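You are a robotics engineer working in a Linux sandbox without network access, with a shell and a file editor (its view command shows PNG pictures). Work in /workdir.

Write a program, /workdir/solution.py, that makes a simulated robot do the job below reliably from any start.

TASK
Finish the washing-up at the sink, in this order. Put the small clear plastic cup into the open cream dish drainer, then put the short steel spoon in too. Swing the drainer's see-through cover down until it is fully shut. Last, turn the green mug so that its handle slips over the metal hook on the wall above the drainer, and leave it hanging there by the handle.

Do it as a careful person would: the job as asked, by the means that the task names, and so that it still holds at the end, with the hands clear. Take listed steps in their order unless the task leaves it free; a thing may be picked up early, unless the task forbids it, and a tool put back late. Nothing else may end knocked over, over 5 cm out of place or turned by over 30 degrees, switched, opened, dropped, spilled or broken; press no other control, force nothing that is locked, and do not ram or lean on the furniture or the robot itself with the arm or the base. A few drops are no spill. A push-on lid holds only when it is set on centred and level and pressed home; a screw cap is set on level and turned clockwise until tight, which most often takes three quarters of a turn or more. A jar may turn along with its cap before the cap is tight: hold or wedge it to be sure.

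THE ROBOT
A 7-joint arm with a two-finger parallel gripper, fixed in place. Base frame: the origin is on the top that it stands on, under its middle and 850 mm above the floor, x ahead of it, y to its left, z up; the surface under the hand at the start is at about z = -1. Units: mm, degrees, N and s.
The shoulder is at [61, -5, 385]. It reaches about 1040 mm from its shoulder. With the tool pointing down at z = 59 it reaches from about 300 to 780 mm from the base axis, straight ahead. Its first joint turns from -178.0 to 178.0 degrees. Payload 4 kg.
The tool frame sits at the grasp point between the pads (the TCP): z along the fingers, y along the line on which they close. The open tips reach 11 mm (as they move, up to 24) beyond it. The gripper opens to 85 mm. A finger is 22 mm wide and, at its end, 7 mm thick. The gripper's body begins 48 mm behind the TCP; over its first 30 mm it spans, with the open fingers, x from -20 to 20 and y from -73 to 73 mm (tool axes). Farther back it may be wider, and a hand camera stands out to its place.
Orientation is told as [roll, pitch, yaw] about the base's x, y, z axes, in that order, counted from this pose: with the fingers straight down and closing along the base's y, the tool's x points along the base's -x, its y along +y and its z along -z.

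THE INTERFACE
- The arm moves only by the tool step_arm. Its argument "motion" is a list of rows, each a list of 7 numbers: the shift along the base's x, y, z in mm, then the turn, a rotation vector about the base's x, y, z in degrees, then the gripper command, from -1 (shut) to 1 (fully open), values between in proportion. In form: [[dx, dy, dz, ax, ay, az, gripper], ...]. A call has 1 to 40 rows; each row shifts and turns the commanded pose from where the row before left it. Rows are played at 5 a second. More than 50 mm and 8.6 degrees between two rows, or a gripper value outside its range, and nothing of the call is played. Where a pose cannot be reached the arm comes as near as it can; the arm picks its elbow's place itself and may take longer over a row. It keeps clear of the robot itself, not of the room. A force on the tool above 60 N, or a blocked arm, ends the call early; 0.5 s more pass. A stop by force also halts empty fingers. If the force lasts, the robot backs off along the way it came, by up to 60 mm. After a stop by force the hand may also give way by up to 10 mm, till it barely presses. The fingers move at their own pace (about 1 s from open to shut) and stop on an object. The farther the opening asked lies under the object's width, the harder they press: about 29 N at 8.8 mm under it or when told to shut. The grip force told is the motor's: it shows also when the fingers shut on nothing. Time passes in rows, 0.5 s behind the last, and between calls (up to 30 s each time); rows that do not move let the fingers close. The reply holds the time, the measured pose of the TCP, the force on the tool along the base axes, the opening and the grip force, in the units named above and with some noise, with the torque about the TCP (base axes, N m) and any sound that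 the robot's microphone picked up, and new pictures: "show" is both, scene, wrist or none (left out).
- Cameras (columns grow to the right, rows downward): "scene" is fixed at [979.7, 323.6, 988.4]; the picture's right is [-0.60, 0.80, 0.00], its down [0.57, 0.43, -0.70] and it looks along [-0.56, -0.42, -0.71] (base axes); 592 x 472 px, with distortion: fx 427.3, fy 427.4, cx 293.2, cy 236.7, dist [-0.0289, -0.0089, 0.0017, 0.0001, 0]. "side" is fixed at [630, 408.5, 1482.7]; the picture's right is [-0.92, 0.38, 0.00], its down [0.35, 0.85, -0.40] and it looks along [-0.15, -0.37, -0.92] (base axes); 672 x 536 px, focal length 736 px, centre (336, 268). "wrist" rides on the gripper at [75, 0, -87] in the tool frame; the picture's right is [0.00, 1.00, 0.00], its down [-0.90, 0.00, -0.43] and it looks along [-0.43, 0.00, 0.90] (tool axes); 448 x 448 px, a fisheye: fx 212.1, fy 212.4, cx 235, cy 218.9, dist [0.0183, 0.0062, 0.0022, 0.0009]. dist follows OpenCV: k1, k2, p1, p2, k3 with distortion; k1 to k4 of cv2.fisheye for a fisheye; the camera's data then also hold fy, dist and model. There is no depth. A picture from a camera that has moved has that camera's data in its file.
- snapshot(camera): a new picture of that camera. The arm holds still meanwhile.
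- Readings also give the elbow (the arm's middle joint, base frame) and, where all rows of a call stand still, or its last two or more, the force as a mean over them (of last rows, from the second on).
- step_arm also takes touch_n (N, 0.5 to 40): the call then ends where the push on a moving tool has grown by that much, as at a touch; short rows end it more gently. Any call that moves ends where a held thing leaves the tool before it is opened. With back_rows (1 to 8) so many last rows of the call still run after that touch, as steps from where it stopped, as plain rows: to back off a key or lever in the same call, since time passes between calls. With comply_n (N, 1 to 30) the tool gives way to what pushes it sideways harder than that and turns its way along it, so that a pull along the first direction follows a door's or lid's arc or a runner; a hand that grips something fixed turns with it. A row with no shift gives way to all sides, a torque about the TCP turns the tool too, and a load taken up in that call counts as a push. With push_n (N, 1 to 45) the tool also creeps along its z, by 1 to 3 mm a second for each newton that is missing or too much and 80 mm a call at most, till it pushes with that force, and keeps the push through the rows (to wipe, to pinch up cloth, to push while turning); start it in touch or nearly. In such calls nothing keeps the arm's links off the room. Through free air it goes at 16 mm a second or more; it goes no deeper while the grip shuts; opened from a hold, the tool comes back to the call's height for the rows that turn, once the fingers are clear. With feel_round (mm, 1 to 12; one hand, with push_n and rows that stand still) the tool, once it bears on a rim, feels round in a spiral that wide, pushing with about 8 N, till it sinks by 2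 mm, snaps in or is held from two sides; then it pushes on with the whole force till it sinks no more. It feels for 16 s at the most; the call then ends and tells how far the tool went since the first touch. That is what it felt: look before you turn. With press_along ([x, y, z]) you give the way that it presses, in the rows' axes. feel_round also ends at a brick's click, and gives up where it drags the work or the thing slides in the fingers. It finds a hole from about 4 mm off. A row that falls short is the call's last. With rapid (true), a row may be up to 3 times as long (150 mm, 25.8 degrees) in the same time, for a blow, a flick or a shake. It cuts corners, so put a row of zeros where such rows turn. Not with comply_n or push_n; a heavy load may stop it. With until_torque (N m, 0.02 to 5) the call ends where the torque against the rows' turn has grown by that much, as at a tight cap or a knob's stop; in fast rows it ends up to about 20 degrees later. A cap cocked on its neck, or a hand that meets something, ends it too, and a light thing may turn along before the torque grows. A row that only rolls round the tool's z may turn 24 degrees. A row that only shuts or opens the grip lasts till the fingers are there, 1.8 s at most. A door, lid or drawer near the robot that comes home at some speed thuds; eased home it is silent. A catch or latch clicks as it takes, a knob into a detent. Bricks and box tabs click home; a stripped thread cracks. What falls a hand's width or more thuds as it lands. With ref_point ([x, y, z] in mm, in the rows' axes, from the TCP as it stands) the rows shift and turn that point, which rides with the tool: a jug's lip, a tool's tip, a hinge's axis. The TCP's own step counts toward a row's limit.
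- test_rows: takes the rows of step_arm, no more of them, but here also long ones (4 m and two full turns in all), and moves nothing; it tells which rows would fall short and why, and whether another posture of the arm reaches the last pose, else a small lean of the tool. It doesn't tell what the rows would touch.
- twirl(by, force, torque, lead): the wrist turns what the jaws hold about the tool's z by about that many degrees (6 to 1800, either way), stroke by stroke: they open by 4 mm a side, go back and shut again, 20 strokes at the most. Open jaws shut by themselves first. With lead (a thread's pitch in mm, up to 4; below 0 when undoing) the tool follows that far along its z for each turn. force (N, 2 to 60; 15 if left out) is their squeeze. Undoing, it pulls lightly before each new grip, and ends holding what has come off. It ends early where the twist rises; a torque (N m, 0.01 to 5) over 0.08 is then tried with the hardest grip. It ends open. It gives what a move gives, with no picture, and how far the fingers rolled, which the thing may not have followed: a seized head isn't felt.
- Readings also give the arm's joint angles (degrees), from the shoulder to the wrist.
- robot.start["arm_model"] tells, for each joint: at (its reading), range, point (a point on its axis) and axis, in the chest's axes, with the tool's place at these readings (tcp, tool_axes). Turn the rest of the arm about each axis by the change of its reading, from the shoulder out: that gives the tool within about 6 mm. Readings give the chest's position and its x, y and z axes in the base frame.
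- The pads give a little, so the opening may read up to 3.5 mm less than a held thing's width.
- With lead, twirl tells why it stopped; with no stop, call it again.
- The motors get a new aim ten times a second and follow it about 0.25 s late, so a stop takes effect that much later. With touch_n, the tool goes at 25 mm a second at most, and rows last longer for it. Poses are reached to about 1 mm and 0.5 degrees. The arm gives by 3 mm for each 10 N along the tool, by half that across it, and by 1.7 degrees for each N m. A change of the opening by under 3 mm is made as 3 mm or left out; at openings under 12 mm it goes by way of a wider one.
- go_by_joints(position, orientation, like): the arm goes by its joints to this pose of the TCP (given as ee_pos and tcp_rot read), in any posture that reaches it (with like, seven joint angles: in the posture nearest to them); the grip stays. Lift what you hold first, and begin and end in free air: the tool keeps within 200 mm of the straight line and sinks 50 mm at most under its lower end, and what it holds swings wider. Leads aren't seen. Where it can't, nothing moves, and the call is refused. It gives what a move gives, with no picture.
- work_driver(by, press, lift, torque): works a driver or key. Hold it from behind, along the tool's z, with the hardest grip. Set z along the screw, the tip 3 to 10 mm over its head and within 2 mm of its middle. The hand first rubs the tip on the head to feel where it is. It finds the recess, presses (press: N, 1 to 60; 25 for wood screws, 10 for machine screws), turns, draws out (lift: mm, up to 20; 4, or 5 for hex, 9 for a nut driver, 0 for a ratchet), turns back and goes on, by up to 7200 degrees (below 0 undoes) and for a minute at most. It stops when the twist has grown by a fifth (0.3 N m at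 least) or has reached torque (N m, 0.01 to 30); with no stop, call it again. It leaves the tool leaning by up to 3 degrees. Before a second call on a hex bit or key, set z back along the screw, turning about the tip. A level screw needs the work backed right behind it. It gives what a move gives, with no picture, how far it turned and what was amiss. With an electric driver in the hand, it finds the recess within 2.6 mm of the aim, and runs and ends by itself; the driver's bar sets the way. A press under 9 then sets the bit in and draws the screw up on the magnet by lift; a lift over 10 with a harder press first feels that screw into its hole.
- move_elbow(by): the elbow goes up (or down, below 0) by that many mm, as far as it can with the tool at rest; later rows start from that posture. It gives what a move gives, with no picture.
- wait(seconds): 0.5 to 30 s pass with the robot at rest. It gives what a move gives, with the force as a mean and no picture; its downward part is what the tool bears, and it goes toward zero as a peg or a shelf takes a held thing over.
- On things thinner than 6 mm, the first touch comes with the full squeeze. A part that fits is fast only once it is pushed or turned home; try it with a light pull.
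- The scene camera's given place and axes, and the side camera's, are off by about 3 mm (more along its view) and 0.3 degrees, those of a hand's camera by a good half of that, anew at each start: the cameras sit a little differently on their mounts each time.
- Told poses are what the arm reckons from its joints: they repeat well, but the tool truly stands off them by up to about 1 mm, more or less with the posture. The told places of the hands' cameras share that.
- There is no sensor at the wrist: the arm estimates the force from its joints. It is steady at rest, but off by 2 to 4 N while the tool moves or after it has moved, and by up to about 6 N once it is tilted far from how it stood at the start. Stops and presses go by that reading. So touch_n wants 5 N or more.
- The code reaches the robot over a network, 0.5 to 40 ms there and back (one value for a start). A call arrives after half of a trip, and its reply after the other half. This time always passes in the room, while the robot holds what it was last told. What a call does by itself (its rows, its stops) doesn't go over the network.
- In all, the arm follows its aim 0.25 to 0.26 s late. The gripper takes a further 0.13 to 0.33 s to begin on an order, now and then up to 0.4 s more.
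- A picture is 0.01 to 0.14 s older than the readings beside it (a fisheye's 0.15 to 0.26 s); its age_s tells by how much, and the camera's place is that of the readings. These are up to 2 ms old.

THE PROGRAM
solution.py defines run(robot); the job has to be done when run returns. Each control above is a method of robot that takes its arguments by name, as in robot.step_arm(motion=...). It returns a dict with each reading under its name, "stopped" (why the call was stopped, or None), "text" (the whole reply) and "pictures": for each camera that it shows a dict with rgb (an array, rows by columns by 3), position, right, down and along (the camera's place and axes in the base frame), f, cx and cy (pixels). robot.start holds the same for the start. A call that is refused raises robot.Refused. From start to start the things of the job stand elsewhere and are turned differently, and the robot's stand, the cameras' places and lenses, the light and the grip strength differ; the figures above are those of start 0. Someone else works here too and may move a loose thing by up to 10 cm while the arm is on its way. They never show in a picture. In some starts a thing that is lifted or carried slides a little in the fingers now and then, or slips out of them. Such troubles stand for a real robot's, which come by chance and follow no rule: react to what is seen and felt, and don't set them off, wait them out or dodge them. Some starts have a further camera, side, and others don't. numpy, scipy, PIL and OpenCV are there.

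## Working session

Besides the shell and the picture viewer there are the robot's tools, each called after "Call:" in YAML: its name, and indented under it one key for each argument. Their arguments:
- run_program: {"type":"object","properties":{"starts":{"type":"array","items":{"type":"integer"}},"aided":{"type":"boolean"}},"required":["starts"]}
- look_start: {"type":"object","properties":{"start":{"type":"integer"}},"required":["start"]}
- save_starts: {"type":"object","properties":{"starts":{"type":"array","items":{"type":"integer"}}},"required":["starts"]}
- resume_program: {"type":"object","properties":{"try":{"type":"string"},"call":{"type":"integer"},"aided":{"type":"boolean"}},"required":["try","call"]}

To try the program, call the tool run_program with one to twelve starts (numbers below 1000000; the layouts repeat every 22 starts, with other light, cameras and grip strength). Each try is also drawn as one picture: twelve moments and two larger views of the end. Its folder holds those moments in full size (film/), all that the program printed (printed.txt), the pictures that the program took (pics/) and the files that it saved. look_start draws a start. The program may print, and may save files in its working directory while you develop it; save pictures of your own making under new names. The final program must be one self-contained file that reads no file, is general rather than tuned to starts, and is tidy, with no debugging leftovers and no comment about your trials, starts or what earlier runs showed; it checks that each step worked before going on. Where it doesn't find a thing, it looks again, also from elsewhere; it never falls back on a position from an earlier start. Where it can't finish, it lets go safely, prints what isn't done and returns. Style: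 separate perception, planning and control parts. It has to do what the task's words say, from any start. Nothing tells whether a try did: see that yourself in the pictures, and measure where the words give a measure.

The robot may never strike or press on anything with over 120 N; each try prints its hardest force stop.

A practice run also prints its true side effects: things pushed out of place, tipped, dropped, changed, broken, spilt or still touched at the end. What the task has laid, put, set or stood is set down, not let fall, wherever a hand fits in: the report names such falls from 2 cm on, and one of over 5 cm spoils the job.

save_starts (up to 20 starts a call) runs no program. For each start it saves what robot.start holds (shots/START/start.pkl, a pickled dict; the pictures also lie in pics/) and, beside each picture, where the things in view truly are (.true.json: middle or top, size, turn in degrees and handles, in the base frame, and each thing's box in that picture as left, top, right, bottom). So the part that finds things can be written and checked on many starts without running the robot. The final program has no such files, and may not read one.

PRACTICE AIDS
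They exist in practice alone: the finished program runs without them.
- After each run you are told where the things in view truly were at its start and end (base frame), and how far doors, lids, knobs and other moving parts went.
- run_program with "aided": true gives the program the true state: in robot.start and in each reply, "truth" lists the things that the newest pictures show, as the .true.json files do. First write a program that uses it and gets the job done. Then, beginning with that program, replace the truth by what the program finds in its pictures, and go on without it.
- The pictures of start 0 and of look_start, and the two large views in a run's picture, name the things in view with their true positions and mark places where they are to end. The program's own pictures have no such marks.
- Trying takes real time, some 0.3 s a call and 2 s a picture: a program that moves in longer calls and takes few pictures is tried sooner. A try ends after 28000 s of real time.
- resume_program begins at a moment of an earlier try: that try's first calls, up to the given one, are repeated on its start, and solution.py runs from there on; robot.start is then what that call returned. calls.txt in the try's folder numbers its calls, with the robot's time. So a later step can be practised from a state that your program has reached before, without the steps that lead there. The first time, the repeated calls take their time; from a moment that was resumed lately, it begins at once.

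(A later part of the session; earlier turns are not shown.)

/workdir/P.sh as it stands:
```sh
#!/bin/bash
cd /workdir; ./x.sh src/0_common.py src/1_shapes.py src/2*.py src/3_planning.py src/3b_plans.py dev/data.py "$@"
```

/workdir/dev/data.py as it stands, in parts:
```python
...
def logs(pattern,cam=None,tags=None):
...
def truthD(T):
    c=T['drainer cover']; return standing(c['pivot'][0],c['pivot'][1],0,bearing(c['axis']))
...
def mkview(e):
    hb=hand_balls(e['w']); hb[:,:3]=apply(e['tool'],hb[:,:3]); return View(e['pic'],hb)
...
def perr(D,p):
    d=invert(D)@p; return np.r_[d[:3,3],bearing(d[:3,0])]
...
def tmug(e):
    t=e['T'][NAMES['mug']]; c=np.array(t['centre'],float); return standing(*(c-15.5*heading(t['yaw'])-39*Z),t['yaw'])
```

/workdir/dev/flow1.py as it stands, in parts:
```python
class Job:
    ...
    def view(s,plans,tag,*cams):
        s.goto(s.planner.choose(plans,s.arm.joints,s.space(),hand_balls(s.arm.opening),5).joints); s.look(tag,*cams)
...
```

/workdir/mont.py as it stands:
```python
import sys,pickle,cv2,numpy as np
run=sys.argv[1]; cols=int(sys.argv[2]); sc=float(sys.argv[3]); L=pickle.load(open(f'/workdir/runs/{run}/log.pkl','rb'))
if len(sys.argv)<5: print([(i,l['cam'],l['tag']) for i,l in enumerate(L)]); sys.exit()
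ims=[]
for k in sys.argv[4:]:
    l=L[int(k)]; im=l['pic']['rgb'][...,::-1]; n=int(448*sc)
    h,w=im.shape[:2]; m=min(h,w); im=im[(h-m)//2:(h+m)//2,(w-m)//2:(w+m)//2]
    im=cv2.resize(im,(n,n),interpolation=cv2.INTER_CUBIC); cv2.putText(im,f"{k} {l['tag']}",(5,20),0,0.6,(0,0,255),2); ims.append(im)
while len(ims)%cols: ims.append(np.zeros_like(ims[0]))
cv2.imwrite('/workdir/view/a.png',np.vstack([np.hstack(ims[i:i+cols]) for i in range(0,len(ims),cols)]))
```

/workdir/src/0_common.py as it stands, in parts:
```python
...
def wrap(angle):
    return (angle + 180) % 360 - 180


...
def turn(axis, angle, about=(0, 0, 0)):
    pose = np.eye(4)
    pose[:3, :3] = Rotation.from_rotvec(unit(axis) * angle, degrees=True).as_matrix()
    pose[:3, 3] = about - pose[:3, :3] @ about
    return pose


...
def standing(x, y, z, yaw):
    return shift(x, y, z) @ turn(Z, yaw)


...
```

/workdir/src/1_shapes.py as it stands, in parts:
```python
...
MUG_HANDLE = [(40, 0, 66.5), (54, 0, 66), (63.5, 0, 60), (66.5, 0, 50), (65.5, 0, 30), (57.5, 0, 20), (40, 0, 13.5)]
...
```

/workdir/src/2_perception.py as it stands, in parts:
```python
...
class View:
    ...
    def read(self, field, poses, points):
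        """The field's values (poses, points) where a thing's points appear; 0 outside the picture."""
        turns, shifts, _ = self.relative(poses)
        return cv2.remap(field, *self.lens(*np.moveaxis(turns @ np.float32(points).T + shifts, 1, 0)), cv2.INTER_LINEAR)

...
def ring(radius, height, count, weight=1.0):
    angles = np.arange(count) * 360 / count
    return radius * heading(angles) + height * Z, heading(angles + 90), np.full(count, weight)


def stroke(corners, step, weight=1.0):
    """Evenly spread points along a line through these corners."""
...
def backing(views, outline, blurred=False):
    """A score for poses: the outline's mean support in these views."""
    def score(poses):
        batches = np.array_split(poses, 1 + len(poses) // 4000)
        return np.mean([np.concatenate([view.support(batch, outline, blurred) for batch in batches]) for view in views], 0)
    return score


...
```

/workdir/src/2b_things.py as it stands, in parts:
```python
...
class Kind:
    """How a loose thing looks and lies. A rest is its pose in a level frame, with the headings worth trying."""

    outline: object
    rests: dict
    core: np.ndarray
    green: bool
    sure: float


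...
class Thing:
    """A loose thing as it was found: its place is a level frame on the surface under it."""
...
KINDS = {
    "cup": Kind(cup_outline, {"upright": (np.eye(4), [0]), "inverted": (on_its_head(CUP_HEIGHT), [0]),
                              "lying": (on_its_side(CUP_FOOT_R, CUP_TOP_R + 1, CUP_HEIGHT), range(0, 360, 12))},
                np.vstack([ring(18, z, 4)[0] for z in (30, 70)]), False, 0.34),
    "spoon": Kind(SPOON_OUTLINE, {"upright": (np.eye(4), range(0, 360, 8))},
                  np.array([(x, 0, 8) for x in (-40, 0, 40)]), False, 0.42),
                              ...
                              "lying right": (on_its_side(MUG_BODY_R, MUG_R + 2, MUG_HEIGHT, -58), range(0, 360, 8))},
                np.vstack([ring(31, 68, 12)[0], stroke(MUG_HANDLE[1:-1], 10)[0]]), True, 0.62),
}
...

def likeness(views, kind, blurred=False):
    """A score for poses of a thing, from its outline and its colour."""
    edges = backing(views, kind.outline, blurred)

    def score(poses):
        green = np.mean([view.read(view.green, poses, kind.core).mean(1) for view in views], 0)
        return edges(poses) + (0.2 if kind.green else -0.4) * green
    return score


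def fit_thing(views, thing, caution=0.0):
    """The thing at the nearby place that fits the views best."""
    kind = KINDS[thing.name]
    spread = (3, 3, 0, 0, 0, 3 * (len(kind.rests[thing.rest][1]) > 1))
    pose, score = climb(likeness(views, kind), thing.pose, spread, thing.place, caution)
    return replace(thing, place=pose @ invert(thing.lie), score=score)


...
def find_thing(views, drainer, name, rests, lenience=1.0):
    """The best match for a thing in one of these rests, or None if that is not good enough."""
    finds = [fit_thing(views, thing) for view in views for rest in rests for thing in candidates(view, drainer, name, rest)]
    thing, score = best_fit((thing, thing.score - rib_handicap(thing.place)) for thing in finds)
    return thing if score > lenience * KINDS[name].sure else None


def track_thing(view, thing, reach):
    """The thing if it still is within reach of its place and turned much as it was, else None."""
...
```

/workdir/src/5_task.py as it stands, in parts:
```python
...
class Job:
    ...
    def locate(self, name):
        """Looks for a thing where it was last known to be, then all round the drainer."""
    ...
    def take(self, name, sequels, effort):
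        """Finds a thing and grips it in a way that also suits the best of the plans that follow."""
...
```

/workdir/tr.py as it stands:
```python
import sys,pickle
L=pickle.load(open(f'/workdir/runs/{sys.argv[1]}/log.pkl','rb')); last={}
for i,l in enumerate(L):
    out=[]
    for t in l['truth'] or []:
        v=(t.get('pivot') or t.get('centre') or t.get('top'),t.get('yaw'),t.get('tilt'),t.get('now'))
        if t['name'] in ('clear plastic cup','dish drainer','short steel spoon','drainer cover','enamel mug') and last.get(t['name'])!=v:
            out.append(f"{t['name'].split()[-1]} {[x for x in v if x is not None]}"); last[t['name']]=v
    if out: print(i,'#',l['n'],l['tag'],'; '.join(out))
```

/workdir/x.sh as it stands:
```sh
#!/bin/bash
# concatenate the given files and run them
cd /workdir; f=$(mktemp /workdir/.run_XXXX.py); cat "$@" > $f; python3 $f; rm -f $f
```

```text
truly, at the start (base frame, mm): clear plastic cup middle [455.0, 474.0, 44.0], turned -66.0 degrees; dish drainer top [372.0, 106.0, 18.0], turned -45.0 degrees; short steel spoon middle [337.0, 398.0, 7.0], turned 45.0 degrees; drainer cover middle [488.0, 117.0, 421.0], turned to 112.0 degrees (shut 0.0, open 112.0); enamel mug middle [643.0, 362.0, 42.0], turned 140.0 degrees; drainer wall hook top [649.0, 58.0, 486.0], turned -135.0 degrees; covered dish drainer middle [471.0, 134.0, 140.0], turned -45.0 degrees
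truly, at the end (base frame, mm): clear plastic cup middle [386.0, 61.0, 58.0], turned -104.0 degrees; dish drainer top [373.0, 106.0, 18.0], turned -45.0 degrees; short steel spoon middle [345.0, 136.0, 21.0], turned -20.0 degrees; drainer cover middle [402.0, 204.0, 221.0], turned to -0.0 degrees (shut 0.0, open 112.0); enamel mug middle [635.0, 67.0, 443.0], turned -11.0 degrees; drainer wall hook top [649.0, 58.0, 486.0], turned -135.0 degrees
truly, parts that move: drainer cover turns from 0 (shut) to 112 (open) degrees: 112 at the start, -0 to 112 on the way, -0 at the end; kitchen tap lever turns from 0 (shut) to 80 (open) degrees: 0 at the start, 0 to 0 on the way, 0 at the end
.9 575.7] F [-0.5, 0.1, -3.0] w 7.3 free
     choose score 304 pen 0 q [ -58   34 -111   99 -121  -46   96] grip [-23.9  28.7  73.5] [-0.1 -0.1 -1. ] (20, 28) (0.2s)
# 142 t266 pic 19 hang_mug.present_mug w7.3
     find_mug_grip [-24.   28.9  72.7] 41.3 (0.1s)
     choose score 303 pen 0 q [ -58   35 -112  100 -118  -44   92] grip [-24.   28.9  72.7] [-0.1 -0.1 -1. ] (20, 28) (0.2s)
# 144 t270 step hang_mug.thread D [103.4 -59.8 572.7] F [0.5, 1.3, -2.4] w 7.3 free
# 145 t273 step hang_mug.thread D [103.3 -59.5 535.2] F [1.3, 0.7, -0.5] w 7.3 free
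# 146 t275 step hang_mug.thread D [103.3 -34.7 535.3] F [0.7, 0.7, -2.5] w 7.3 free
# 147 t277 step hang_mug.thread D [103.  -34.9 574.3] F [1.0, 0.8, -1.8] w 7.3 free
Mishap: the mug's handle did not catch on the hook
# 152 t289 step free_hand.set_down D [309.4  29.4  77.7] F [0.0, 1.0, 0.0] w 7.3 touched
# 160 t303 pic 20 hang_mug.look_at_hook.look_from w33.6
     mug_hangs False (0.0s)
# 164 t310 pic 21 hang_mug.measure_hook.look_at_hook.look_from w33.6
     refine_hook [671.4  38.2   0.1] 44.9 0.52 (0.1s)
     find_hook [669.4  39.9  -0. ] 44.8 0.51 (0.1s)
     refine_hook [670.3  38.9  -0.4] 44.9 0.52 (0.2s)
# 170 t324 pic 22 hang_mug.take.locate.look_from w33.6
     find_thing mug upright 0.71 [285.2  55.8   3. ] yaw 93 (0.2s)
     choose_with_sequel score 270 pen 0 q [  16   72  -44   40 -137  -78  155] grip [-32.   18.5  72. ] [ 0.  0. -1.]  (1.5s)
# 175 t334 pic 23 hang_mug.take w33.6
     track_thing upright 0.69 [288.6  54.    3. ] yaw 95 (0.0s)
# 177 t337 step hang_mug.take D [272.8  20.7  74.4] F [1.6, 0.0, -0.5] w 33.6 free
     choose score 264 pen 5 q [ 116  -29   64  105 -116  -45  -79] grip [-32.   18.5  72. ] [ 0.  0. -1.] (22, 35) (0.2s)
# 187 t358 pic 24 hang_mug.present_mug w2.8
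     find_mug_grip [-31.8  17.6  80.1] -121.2 (0.1s)
     choose score 281 pen 12 q [ 120  -20   70   99 -121  -51  -82] grip [-31.8  17.6  80.1] [ 0.1  0.1 -1. ] (25, 42) (0.2s)
# 191 t364 step hang_mug.thread D [103.2 -53.3 571.6] F [1.4, 0.7, -1.1] w 2.8 free
# 192 t367 step hang_mug.thread D [103.5 -53.5 535.6] F [2.3, 0.6, 4.2] w 3.5 free
# 193 t368 step hang_mug.thread D [104.  -46.8 536. ] F [3.2, -0.7, 1.8] w 3.8 touched
# 195 t374 step hang_mug D [ 36.3 -57.9 456.5] F [0.4, 4.9, 0.7] w 4.9 free
# 201 t386 pic 25 hang_mug.look_at_hook.look_from w28.0
     mug_hangs True (0.0s)
Done: cup and spoon are in the drainer, its cover is shut and the mug hangs on the hook.
end t 386.0 drainer [493.4 111.8   0. ] 44.8

start 16: the program ran to its end; ended at 253 s after 122 calls; force stops 0; side effects: none; picture: runs/017_start16/film.png
truly, at the start (base frame, mm): clear plastic cup middle [500.0, 462.0, 44.0], turned -75.0 degrees; dish drainer top [337.0, 141.0, 18.0], turned -45.0 degrees; short steel spoon middle [302.0, 434.0, 7.0], turned 45.0 degrees; drainer cover middle [453.0, 152.0, 421.0], turned to 112.0 degrees (shut 0.0, open 112.0); enamel mug middle [616.0, 392.0, 42.0], turned 130.0 degrees; drainer wall hook top [614.0, 93.0, 486.0], turned -135.0 degrees
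truly, at the end (base frame, mm): clear plastic cup middle [342.0, 101.0, 58.0], turned -99.0 degrees; dish drainer top [332.0, 146.0, 18.0], turned -45.0 degrees; short steel spoon middle [300.0, 172.0, 21.0], turned -21.0 degrees; drainer cover middle [361.0, 244.0, 221.0], turned to -0.0 degrees (shut 0.0, open 112.0); enamel mug middle [600.0, 101.0, 443.0], turned -7.0 degrees; drainer wall hook top [614.0, 93.0, 486.0], turned -135.0 degrees
truly, parts that move: drainer cover turns from 0 (shut) to 112 (open) degrees: 112 at the start, -0 to 112 on the way, -0 at the end; kitchen tap lever turns from 0 (shut) to 80 (open) degrees: 0 at the start, 0 to 0 on the way, 0 at the end
t_down D [-87.2 123.6  42.2] F [0.8, 0.2, 1.8] w 14.9 touched
# 57 t123 pic 7 put_in:spoon w27.6
     track_thing upright 0.55 [-88.  125.6  18. ] yaw 25 (0.0s)
# 63 t133 pic 8 shut_cover.look_from w35.5
     drainer [457.9 145.4   0. ] 44.8 moved [ 2.  -1.5  0. ] 0.4
     choose score 250 pen 9 q [ 21  -1  28  82 -35  93  42] grip [-10.5 240.2 133. ] [ 0.5 -0.9  0. ]  (0.6s)
# 68 t142 pic 9 shut_cover.swing_cover w35.5
     drainer [456.1 156.5   0. ] 44.9 moved [6.6 9.2 0. ] 0.0
     find_open_cover 112.00 0.64 (0.0s)
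# 69 t146 step shut_cover.swing_cover D [-12.3  49.8 556.6] F [1.9, -0.7, 5.2] w 35.5 free
# 73 t160 step shut_cover.swing_cover D [-11.4 250.2 129.5] F [-0.3, 1.7, 4.1] w 16.3 free
# 81 t170 pic 10 shut_cover.look_from w34.8
     drainer [454.3 155.8   0. ] 44.6 moved [-1.8  0.8  0. ] -0.2
     find_low_cover -0.80 0.42 (0.0s)
# 85 t178 pic 11 hang_mug.look_at_hook.look_from w34.8
     mug_hangs False (0.0s)
# 89 t184 pic 12 hang_mug.measure_hook.look_at_hook.look_from w34.8
     refine_hook [635.2  71.3  -0.2] 44.5 0.43 (0.1s)
     find_hook [626.6  80.    1.2] 44.6 0.35 (0.1s)
     refine_hook [633.3  73.5   1.3] 44.5 0.46 (0.2s)
# 95 t192 pic 13 hang_mug.take.locate.look_from w34.8
     find_thing mug upright 0.74 [281.3  41.2   3. ] yaw 84 (0.1s)
     choose_with_sequel score 252 pen 15 q [  19   71  -31   38 -159  -71   63] grip [-19.7 -31.3  71.9] [ 0.2 -0.1 -1. ]  (1.6s)
# 100 t205 pic 14 hang_mug.take w34.8
     track_thing upright 0.70 [282.7  36.2   3. ] yaw 82 (0.0s)
# 102 t208 step hang_mug.take D [311.2  12.3  74.6] F [1.7, 0.4, 1.2] w 34.8 free
     choose score 256 pen 5 q [ -55   21 -113  108   67   55   -4] grip [-19.7 -31.3  71.9] [ 0.2 -0.1 -1. ] (22, 35) (0.2s)
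# 111 t231 pic 15 hang_mug.present_mug w6.7
     find_mug_grip [-17.1 -28.2  74.2] 149.9 (0.1s)
     choose score 289 pen 5 q [ -56   22 -114  108   68   55   -4] grip [-17.1 -28.2  74.2] [ 0.1 -0.1 -1. ] (22, 35) (0.2s)
# 113 t235 step hang_mug.thread D [ 65.1 -64.1 530.3] F [1.3, 1.7, -0.6] w 6.7 free
# 114 t237 step hang_mug.thread D [ 64.3 -63.8 492.6] F [1.4, 0.4, 0.0] w 6.7 free
# 115 t239 step hang_mug.thread D [ 64.5 -54.5 492.2] F [0.8, 0.0, -1.0] w 6.7 touched
# 117 t246 step hang_mug D [  11.9 -117.1  438.7] F [-0.1, 0.7, -1.4] w 6.7 free
# 122 t253 pic 16 hang_mug.look_at_hook.look_from w28.1
     mug_hangs True (0.0s)
Done: cup and spoon are in the drainer, its cover is shut and the mug hangs on the hook.
end t 252.9 drainer [454.3 155.8   0. ] 44.6

start 17: the program ran to its end; ended at 218 s after 107 calls; force stops 0; side effects: none; picture: runs/017_start17/film.png
truly, at the start (base frame, mm): clear plastic cup middle [438.0, 492.0, 44.0], turned -33.0 degrees; dish drainer top [372.0, 106.0, 18.0], turned -45.0 degrees; short steel spoon middle [337.0, 398.0, 7.0], turned 45.0 degrees; drainer cover middle [488.0, 117.0, 421.0], turned to 112.0 degrees (shut 0.0, open 112.0); enamel mug middle [648.0, 326.0, 42.0], turned -47.0 degrees; drainer wall hook top [649.0, 58.0, 486.0], turned -135.0 degrees; covered dish drainer middle [471.0, 134.0, 140.0], turned -45.0 degrees
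truly, at the end (base frame, mm): clear plastic cup middle [384.0, 65.0, 58.0], turned -30.0 degrees; dish drainer top [373.0, 107.0, 18.0], turned -45.0 degrees; short steel spoon middle [346.0, 140.0, 21.0], turned -21.0 degrees; drainer cover middle [402.0, 205.0, 221.0], turned to -0.0 degrees (shut 0.0, open 112.0); enamel mug middle [635.0, 65.0, 443.0], turned -4.0 degrees; drainer wall hook top [649.0, 58.0, 486.0], turned -135.0 degrees
truly, parts that move: drainer cover turns from 0 (shut) to 112 (open) degrees: 112 at the start, -0 to 112 on the way, -0 at the end; kitchen tap lever turns from 0 (shut) to 80 (open) degrees: 0 at the start, 0 to 0 on the way, 0 at the end
] w 14.8 touched
# 45 t94 pic 5 put_in:spoon w26.7
     track_thing upright 0.49 [-86.  123.8  18. ] yaw 25 (0.0s)
# 50 t104 pic 6 shut_cover.look_from w34.8
     drainer [492.3 113.7   0. ] 44.4 moved [0.4 0.8 0. ] -0.5
     choose score 260 pen 9 q [ 15   4  30  77 -39  98  48] grip [-10.5 240.2 133. ] [ 0.5 -0.9  0. ]  (0.5s)
# 55 t113 pic 7 shut_cover.swing_cover w34.8
     drainer [492.8 113.6   0. ] 44.4 moved [ 0.3 -0.4  0. ] 0.0
     find_open_cover 111.00 0.64 (0.0s)
# 56 t116 step shut_cover.swing_cover D [-10.9  50.1 555.7] F [-0.9, -1.8, 1.9] w 34.8 free
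# 60 t130 step shut_cover.swing_cover D [-11.  249.8 129.7] F [-1.8, 1.2, 0.9] w 15.9 free
# 68 t140 pic 8 shut_cover.look_from w34.8
     drainer [494.3 113.8   0. ] 44.8 moved [ 1.2 -0.9  0. ] 0.3
     find_low_cover -0.00 0.40 (0.0s)
# 72 t147 pic 9 hang_mug.look_at_hook.look_from w34.8
     mug_hangs False (0.0s)
# 76 t153 pic 10 hang_mug.measure_hook.look_at_hook.look_from w34.8
     refine_hook [667.2  39.7   2.6] 45.0 0.58 (0.1s)
     find_hook [667.7  39.2   2.7] 44.8 0.57 (0.1s)
     refine_hook [667.6  39.2   2.7] 45.0 0.58 (0.3s)
# 81 t165 pic 11 hang_mug.take.locate.look_from w34.8
     drainer [493.8 113.5   0. ] 44.6 moved [-0.6  0.1  0. ] -0.1
     find_thing mug upright 0.79 [261.   56.5   3. ] yaw -92 (0.2s)
     choose_with_sequel score 277 pen 0 q [  25   73  -30   31 -151  -80  -73] grip [-9.6 35.7 72. ] [ 0.  0. -1.]  (2.4s)
# 86 t179 pic 12 hang_mug.take w34.8
     track_thing upright 0.72 [258.8  58.1   3. ] yaw -86 (0.0s)
# 88 t182 step hang_mug.take D [294.   70.3  74.4] F [-0.2, 0.5, 1.9] w 34.8 free
     choose score 271 pen 12 q [ -53   17  -89   88 -146  -46  -98] grip [-9.6 35.7 72. ] [ 0.  0. -1.] (25, 42) (0.2s)
# 95 t193 pic 13 hang_mug.present_mug w2.9
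     find_mug_grip [-12.1  35.1  73.1] -164.9 (0.2s)
     choose score 289 pen 12 q [ -50   16  -89   88 -141  -48 -104] grip [-12.1  35.1  73.1] [ 0. -0. -1.] (25, 42) (0.2s)
# 98 t198 step hang_mug.thread D [106.5 -76.8 582.9] F [-1.4, 0.4, -0.8] w 2.9 free
# 99 t200 step hang_mug.thread D [107.3 -77.2 546.6] F [1.3, 0.3, 3.1] w 2.9 free
# 100 t202 step hang_mug.thread D [107.2 -74.2 546.4] F [2.4, 0.0, 3.7] w 3.2 touched
# 102 t207 step hang_mug D [ 57.1 -61.8 476.7] F [-0.1, 4.5, 5.5] w 3.5 free
# 107 t218 pic 14 hang_mug.look_at_hook.look_from w28.1
     mug_hangs True (0.0s)
Done: cup and spoon are in the drainer, its cover is shut and the mug hangs on the hook.
end t 217.6 drainer [493.8 113.5   0. ] 44.6
```

```bash
cd /workdir; grep -H "Mishap\|REFUSED\|may not" runs/017_*/printed.txt | cut -c1-170; echo; cat /tmp/mock1.txt | grep -v "OK .*\[\]$" | cut -c1-330; wc -l /tmp/mock1.txt
```

```text
runs/017_start0/printed.txt:Mishap: the fingers missed the cup
runs/017_start11/printed.txt:Mishap: the arm stopped in row 6: the force on the tool changed by as much as was asked; the commanded pose now lies on the row's line, as fa
runs/017_start15/printed.txt:Mishap: the spoon slipped out of the fingers
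runs/017_start15/printed.txt:Mishap: the mug's handle did not catch on the hook
runs/017_start16/printed.txt:Mishap: the arm stopped in row 7: the force on the tool changed by as much as was asked; the commanded pose now lies on the row's line, as fa
runs/017_start8/printed.txt:Mishap: the mug slipped out of the fingers
runs/017_start8/printed.txt:Mishap: the mug slipped out of the fingers
runs/017_start9/printed.txt:Mishap: the fingers missed the cup
runs/017_start9/printed.txt:Mishap: the cup slipped out of the fingers
runs/017_start9/printed.txt:Mishap: no clear way for the arm was found
runs/017_start9/printed.txt:Mishap: no clear way for the arm was found
runs/017_start9/printed.txt:The cup went into the drainer, but may not have been set down properly: no clear way for the arm was found

16 BAD sim 146s cpu 21s ['cup moved [254. 249.   3.]', 'spoon moved [149. 349.   3.]', 'mug moved [247. -26.   3.]'] ['no clear path for the arm was found', 'no clear path for the arm was found', 'Stopped, as no clear path for the arm was found. Not done: hanging up the mug.']
0 BAD sim 340s cpu 28s ['cup upright [-77. 133.  18.]', 'cup upright [-43.  75.  18.]', 'spoon upright [-107.  139.   18.]', 'mug upright [260.  87.   3.]', 'mug lying left [282. 222.   3.]'] ['the mug is not seen to hang on the hook', 'the mug was not found', 'the mug was not found', 'Stopped, as the mug was not found. Not done
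2 BAD sim 176s cpu 22s ['cup upright [211. 285.   3.]', 'spoon upright [-32. 110.  18.]', 'spoon upright [-30.  82.  18.]'] ['no clear way for the arm was found', 'no clear way for the arm was found', 'The spoon went into the drainer, but may not have been set down properly: no clear way for the arm was found']
3 BAD sim 324s cpu 30s ['cup lying [195. 327.   3.]', 'cup upright [-58.  31.  18.]', 'cup lying [-103.   63.   18.]', 'spoon upright [-52. 141.  18.]', 'spoon upright [-92. 134.  18.]'] ['the mug is not seen to hang on the hook', 'the mug was not found', 'the mug was not found', 'Stopped, as the mug was not found. Not done: han
4 BAD sim 258s cpu 23s ['cup upright [-120.  102.   18.]'] ['the mug is not seen to hang on the hook', 'the mug was not found', 'the mug was not found', 'Stopped, as the mug was not found. Not done: hanging up the mug.']
6 BAD sim 234s cpu 19s ['cup lying [  9. 264.   3.]'] ['the mug was not found', 'the mug was not found', 'Stopped, as the mug was not found. Not done: hanging up the mug.']
12 BAD sim 171s cpu 13s [] ['no clear way for the arm was found', 'no clear way for the arm was found', 'Stopped, as no clear way for the arm was found. Not done: hanging up the mug.']
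13 BAD sim 56s cpu 10s ['cup lying [ -7. 278.   3.]'] ['no clear way for the arm was found', 'no clear way for the arm was found', 'Stopped, as no clear way for the arm was found. Not done: putting the spoon into the drainer, shutting the cover, hanging up the mug.']
15 BAD sim 295s cpu 23s ['cup lying [168. 267.   3.]', 'cup lying [-59.  17.  18.]'] ['the mug is not seen to hang on the hook', 'the mug was not found', 'the mug was not found', 'Stopped, as the mug was not found. Not done: hanging up the mug.']
16 BAD sim 32s cpu 5s ['cup lying [ 18. 267.   3.]'] ['no clear way for the arm was found', 'no clear way for the arm was found', 'Stopped, as no clear way for the arm was found. Not done: putting the cup into the drainer, putting the spoon into the drainer, shutting the cover, hanging up the mug.']
17 BAD sim 67s cpu 13s ['cup upright [207. 337.   3.]', 'spoon upright [ 55. 250.   3.]'] ['no clear way for the arm was found', 'no clear way for the arm was found', 'Stopped, as no clear way for the arm was found. Not done: putting the spoon into the drainer, shutting the cover, hanging up the mug.']
18 BAD sim 253s cpu 21s ['cup lying [-50. 112.  18.]', 'spoon upright [101. 347.   3.]'] ['the mug was not found', 'the mug was not found', 'Stopped, as the mug was not found. Not done: hanging up the mug.']
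19 BAD sim 172s cpu 15s [] ['no clear way for the arm was found', 'no clear way for the arm was found', 'Stopped, as no clear way for the arm was found. Not done: hanging up the mug.']
20 BAD sim 272s cpu 19s ['spoon upright [ 45. 330.   3.]', 'spoon upright [-51. 123.  18.]'] ['the mug was not found', 'the mug was not found', 'Stopped, as the mug was not found. Not done: hanging up the mug.']
21 BAD sim 236s cpu 19s ['spoon upright [-63. 291.   3.]'] ['no clear way for the arm was found', 'no clear way for the arm was found', 'The cup went into the drainer, but may not have been set down properly: no clear way for the arm was found', 'the mug was not found', 'the mug was not found', 'Stopped, as the mug was not found
66 /tmp/mock1.txt
```

```bash
cd /workdir && sed -n '/hang_mug.take.locate/,/did not catch/p' runs/017_start15/printed.txt | cut -c1-170 | head -48; python3 tr.py 017_start15 | tail -12 | cut -c1-200
```

```text
# 95 t187 pic 13 hang_mug.take.locate.look_from w34.6
     find_thing mug upright 0.70 [282.4  54.8   3. ] yaw -158 (0.2s)
     choose_with_sequel score 277 pen 6 q [  16   73  -34   33 -156  -75   64] grip [-17.3  32.7  71.9] [-0.2 -0.1 -1. ]  (2.1s)
# 99 t193 pic 14 hang_mug.take w34.6
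     track_thing upright 0.54 [282.9  54.6   3. ] yaw -162 (0.0s)
# 101 t197 step hang_mug.take D [310.2  29.2  75.2] F [0.7, 0.5, -1.3] w 34.6 free
     choose score 282 pen 0 q [ -63   36 -111  100 -127  -39   91] grip [-17.3  32.7  71.9] [-0.2 -0.1 -1. ] (20, 28) (0.2s)
# 109 t209 pic 15 hang_mug.present_mug w7.3
     find_mug_grip [-20.2  31.5  72.6] 35.4 (0.2s)
     choose score 302 pen 0 q [ -62   34 -112  100 -122  -42   90] grip [-20.2  31.5  72.6] [-0.1 -0.1 -1. ] (20, 28) (0.2s)
# 111 t213 step hang_mug.thread D [ 94.7 -63.4 575.3] F [-0.7, 0.7, -1.9] w 7.3 free
# 112 t215 step hang_mug.thread D [ 95.1 -63.5 537.9] F [0.5, -0.4, -2.1] w 7.3 free
# 113 t218 step hang_mug.thread D [ 94.3 -39.4 537.5] F [0.7, -0.7, -2.6] w 7.3 free
# 114 t220 step hang_mug.thread D [ 94.9 -38.9 576.2] F [0.4, 1.5, -1.9] w 7.3 free
     choose score 305 pen 0 q [ -61   35 -112  100 -122  -42   91] grip [-20.2  31.5  72.6] [-0.1 -0.1 -1. ] (20, 28) (0.2s)
# 117 t223 pic 16 hang_mug.present_mug w7.3
     find_mug_grip [-23.   29.5  72.7] 39.6 (0.2s)
     choose score 303 pen 0 q [ -61   36 -112  100 -121  -44   94] grip [-23.   29.5  72.7] [-0.1 -0.1 -1. ] (20, 28) (0.2s)
# 119 t227 step hang_mug.thread D [ 94.9 -65.5 574.6] F [-0.1, 0.5, -1.1] w 7.3 free
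# 120 t229 step hang_mug.thread D [ 94.9 -65.7 536. ] F [0.9, 0.4, -1.6] w 7.3 free
# 121 t232 step hang_mug.thread D [ 94.9 -41.6 536.3] F [1.5, -0.6, -2.2] w 7.3 free
# 122 t234 step hang_mug.thread D [ 95.  -40.7 575.3] F [0.4, 0.0, -1.9] w 7.3 free
     choose score 305 pen 0 q [ -61   34 -113  101 -121  -43   92] grip [-23.   29.5  72.7] [-0.1 -0.1 -1. ] (20, 28) (0.2s)
# 125 t237 pic 17 hang_mug.present_mug w7.3
     find_mug_grip [-22.5  29.1  74.3] 39.7 (0.2s)
     choose score 303 pen 0 q [ -61   34 -113  101 -121  -43   92] grip [-22.5  29.1  74.3] [-0.1 -0.1 -1. ] (20, 28) (0.2s)
# 127 t241 step hang_mug.thread D [ 93.6 -55.1 575.2] F [-1.3, -0.1, -0.5] w 7.3 free
# 128 t244 step hang_mug.thread D [ 93.3 -53.9 537.1] F [2.0, -0.1, -0.8] w 7.3 free
# 129 t246 step hang_mug.thread D [ 93.  -30.5 537.6] F [-0.2, -0.3, -2.8] w 7.3 free
# 130 t248 step hang_mug.thread D [ 93.5 -30.5 576. ] F [0.6, -0.2, -3.7] w 7.3 free
     choose score 305 pen 0 q [ -63   35 -114  101 -121  -44   93] grip [-22.5  29.1  74.3] [-0.1 -0.1 -1. ] (20, 28) (0.2s)
# 133 t251 pic 18 hang_mug.present_mug w7.3
     find_mug_grip [-23.9  28.7  73.5] 42.7 (0.2s)
     choose score 303 pen 0 q [ -61   35 -114  100 -121  -46   96] grip [-23.9  28.7  73.5] [-0.1 -0.1 -1. ] (20, 28) (0.2s)
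# 135 t255 step hang_mug.thread D [ 86.2 -58.5 575.7] F [1.2, 0.6, -0.7] w 7.3 free
# 136 t258 step hang_mug.thread D [ 86.4 -59.  537.2] F [0.1, 0.7, -1.6] w 7.3 free
# 137 t260 step hang_mug.thread D [ 86.3 -34.7 536.8] F [0.9, 0.7, -2.6] w 7.3 free
# 138 t262 step hang_mug.thread D [ 85.9 -33.9 575.7] F [-0.5, 0.1, -3.0] w 7.3 free
     choose score 304 pen 0 q [ -58   34 -111   99 -121  -46   96] grip [-23.9  28.7  73.5] [-0.1 -0.1 -1. ] (20, 28) (0.2s)
# 142 t266 pic 19 hang_mug.present_mug w7.3
     find_mug_grip [-24.   28.9  72.7] 41.3 (0.1s)
     choose score 303 pen 0 q [ -58   35 -112  100 -118  -44   92] grip [-24.   28.9  72.7] [-0.1 -0.1 -1. ] (20, 28) (0.2s)
# 144 t270 step hang_mug.thread D [103.4 -59.8 572.7] F [0.5, 1.3, -2.4] w 7.3 free
# 145 t273 step hang_mug.thread D [103.3 -59.5 535.2] F [1.3, 0.7, -0.5] w 7.3 free
# 146 t275 step hang_mug.thread D [103.3 -34.7 535.3] F [0.7, 0.7, -2.5] w 7.3 free
# 147 t277 step hang_mug.thread D [103.  -34.9 574.3] F [1.0, 0.8, -1.8] w 7.3 free
Mishap: the mug's handle did not catch on the hook
# 170 t324 pic 22 hang_mug.take.locate.look_from w33.6
2 # 21 put_in:cup cup [[385.0, 61.0, 58.0], -104.0, 0]
5 # 41 put_in:spoon.take.locate.look_from spoon [[341.0, 405.0, 7.0], 44.0, 4]
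7 # 58 put_in:spoon spoon [[344.0, 137.0, 21.0], -20.0, 4]
10 # 82 shut_cover.look_from cup [[386.0, 61.0, 58.0], -104.0, 0]; drainer [[373.0, 106.0, 18.0], -45.0]; spoon [[345.0, 136.0, 21.0], -20.0, 4]; cover [[493.0, 112.0, 279.0], -0.0]
15 # 109 hang_mug.present_mug mug [[578.0, 165.0, 528.0], -173.0, 61]
16 # 117 hang_mug.present_mug mug [[578.0, 162.0, 530.0], -163.0, 60]
17 # 125 hang_mug.present_mug mug [[582.0, 158.0, 530.0], -154.0, 60]
18 # 133 hang_mug.present_mug mug [[574.0, 163.0, 531.0], -153.0, 60]
19 # 142 hang_mug.present_mug mug [[583.0, 164.0, 530.0], -148.0, 59]
20 # 160 hang_mug.look_at_hook.look_from mug [[646.0, 364.0, 42.0], 141.0, 0]
24 # 187 hang_mug.present_mug mug [[597.0, 154.0, 533.0], -69.0, 52]
25 # 201 hang_mug.look_at_hook.look_from mug [[635.0, 67.0, 443.0], -11.0, 60]
```

```bash
cd /workdir && python3 mont.py 017_start15 3 1.3 13 14 15 22 23 24
```

```text
(no output)
```

View /workdir/view/a.png

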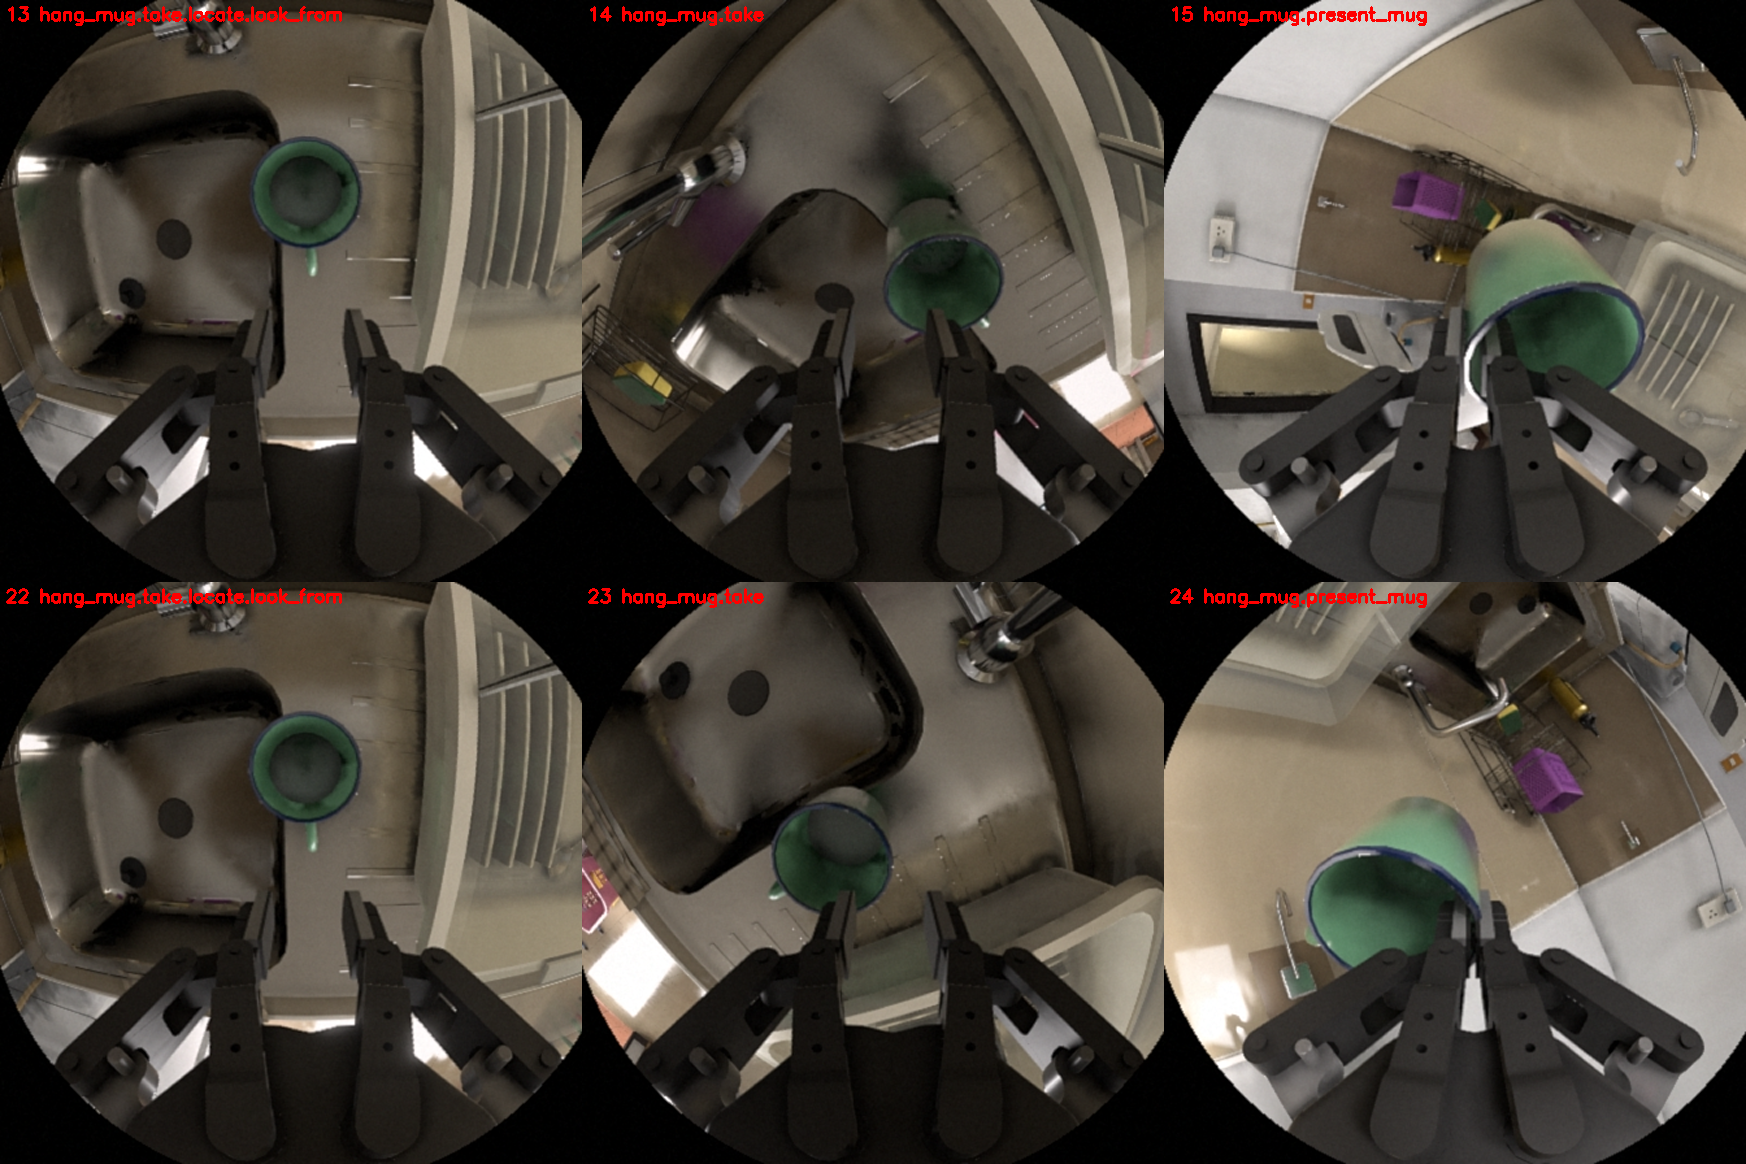

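```bash
cd /workdir && python3 - <<'E'
s=open('src/2b_things.py').read()
s=s.replace('''    core: np.ndarray
    green: bool
    sure: float
''','''    core: np.ndarray
    green: bool
    sure: float
''')
s=s.replace('''np.vstack([ring(31, 68, 12)[0], stroke(MUG_HANDLE[1:-1], 10)[0]]), True, 0.62),''','''ring(31, 68, 12)[0], True, 0.62),''')
a=s.index('def likeness('); b=s.index('def fit_thing(')
s=s[:a]+'''def handle_contrast(view, poses):
    """How much greener the picture is along the mug's handle than to both sides of it."""
    line = stroke([(45, 0, 66.5)] + MUG_HANDLE[1:-1], 5)[0]
    on, left, right = (view.read(view.green, poses, line + side * Y) for side in (0, -11, 11))
    return (on - np.maximum(left, right)).clip(0).mean(1)


def likeness(views, kind, blurred=False):
    """A score for poses of a thing, from its outline and its colour."""
    edges = backing(views, kind.outline, blurred)

    def colour(view, poses):
        green = view.read(view.green, poses, kind.core).mean(1)
        return 0.15 * green + 0.25 * handle_contrast(view, poses) if kind.green else -0.4 * green
    return lambda poses: edges(poses) + np.mean([colour(view, poses) for view in views], 0)


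'''+s[b:]
open('src/2b_things.py','w').write(s)
E
cat > dev/p29.py <<'E'
K=KINDS['mug']; K.sure=0
for e in logs('01[237]_start*','wrist',('mugview','hang_mug.take.locate.look_from','mughover','hang_mug.take')):
    v=mkview(e); D=truthD(e['T']); T=tmug(e)
    f=find_thing([v],D,'mug',['upright']); yaws=np.arange(0,360,3); P=np.array([f.place@turn(Z,a) for a in yaws]); sc=likeness([v],K)(P)
    true=np.abs(wrap(yaws+perr(T,f.place)[3]))<15
    g=track_thing(v,Thing('mug','upright',T@standing(2,-2,0,3),0),9)
    print(f"{e['id'][:34]:34s} {f.score:.2f}",perr(T,f.place)[[0,1,3]],'true yaw %.2f other %.2f'%(sc[true].max(),sc[~true].max()),'contrast %.2f'%handle_contrast(v,T[None])[0],'| track %.2f'%g.score,perr(T,g.place)[[0,1,3]])
E
./P.sh dev/p29.py | sort -t: -k3,3 -s
```

```text
012_start1:31:mughover             0.81 [ 0.7  0.6 -1.2] true yaw 0.81 other 0.76 contrast 0.62 | track 0.81 [ 0.7  0.5 -0.9]
013_start0:50:mughover             0.83 [ 2.   0.8 -0.4] true yaw 0.83 other 0.79 contrast 0.52 | track 0.83 [ 2.   0.8 -0.4]
013_start0:47:mugview              0.88 [-0.3 -1.1 -2.5] true yaw 0.88 other 0.73 contrast 0.52 | track 0.88 [-0.4 -1.2 -2.3]
012_start1:28:mugview              1.05 [ 1.3  0.3 -0.4] true yaw 1.05 other 0.73 contrast 0.88 | track 1.05 [ 1.3  0.1 -0.3]Traceback (most recent call last):
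  File "/workdir/.run_UDG7.py", line 1192, in <module>
    f=find_thing([v],D,'mug',['upright']); yaws=np.arange(0,360,3); P=np.array([f.place@turn(Z,a) for a in yaws]); sc=likeness([v],K)(P)
                                                                                ^^^^^^^
AttributeError: 'NoneType' object has no attribute 'place'
```

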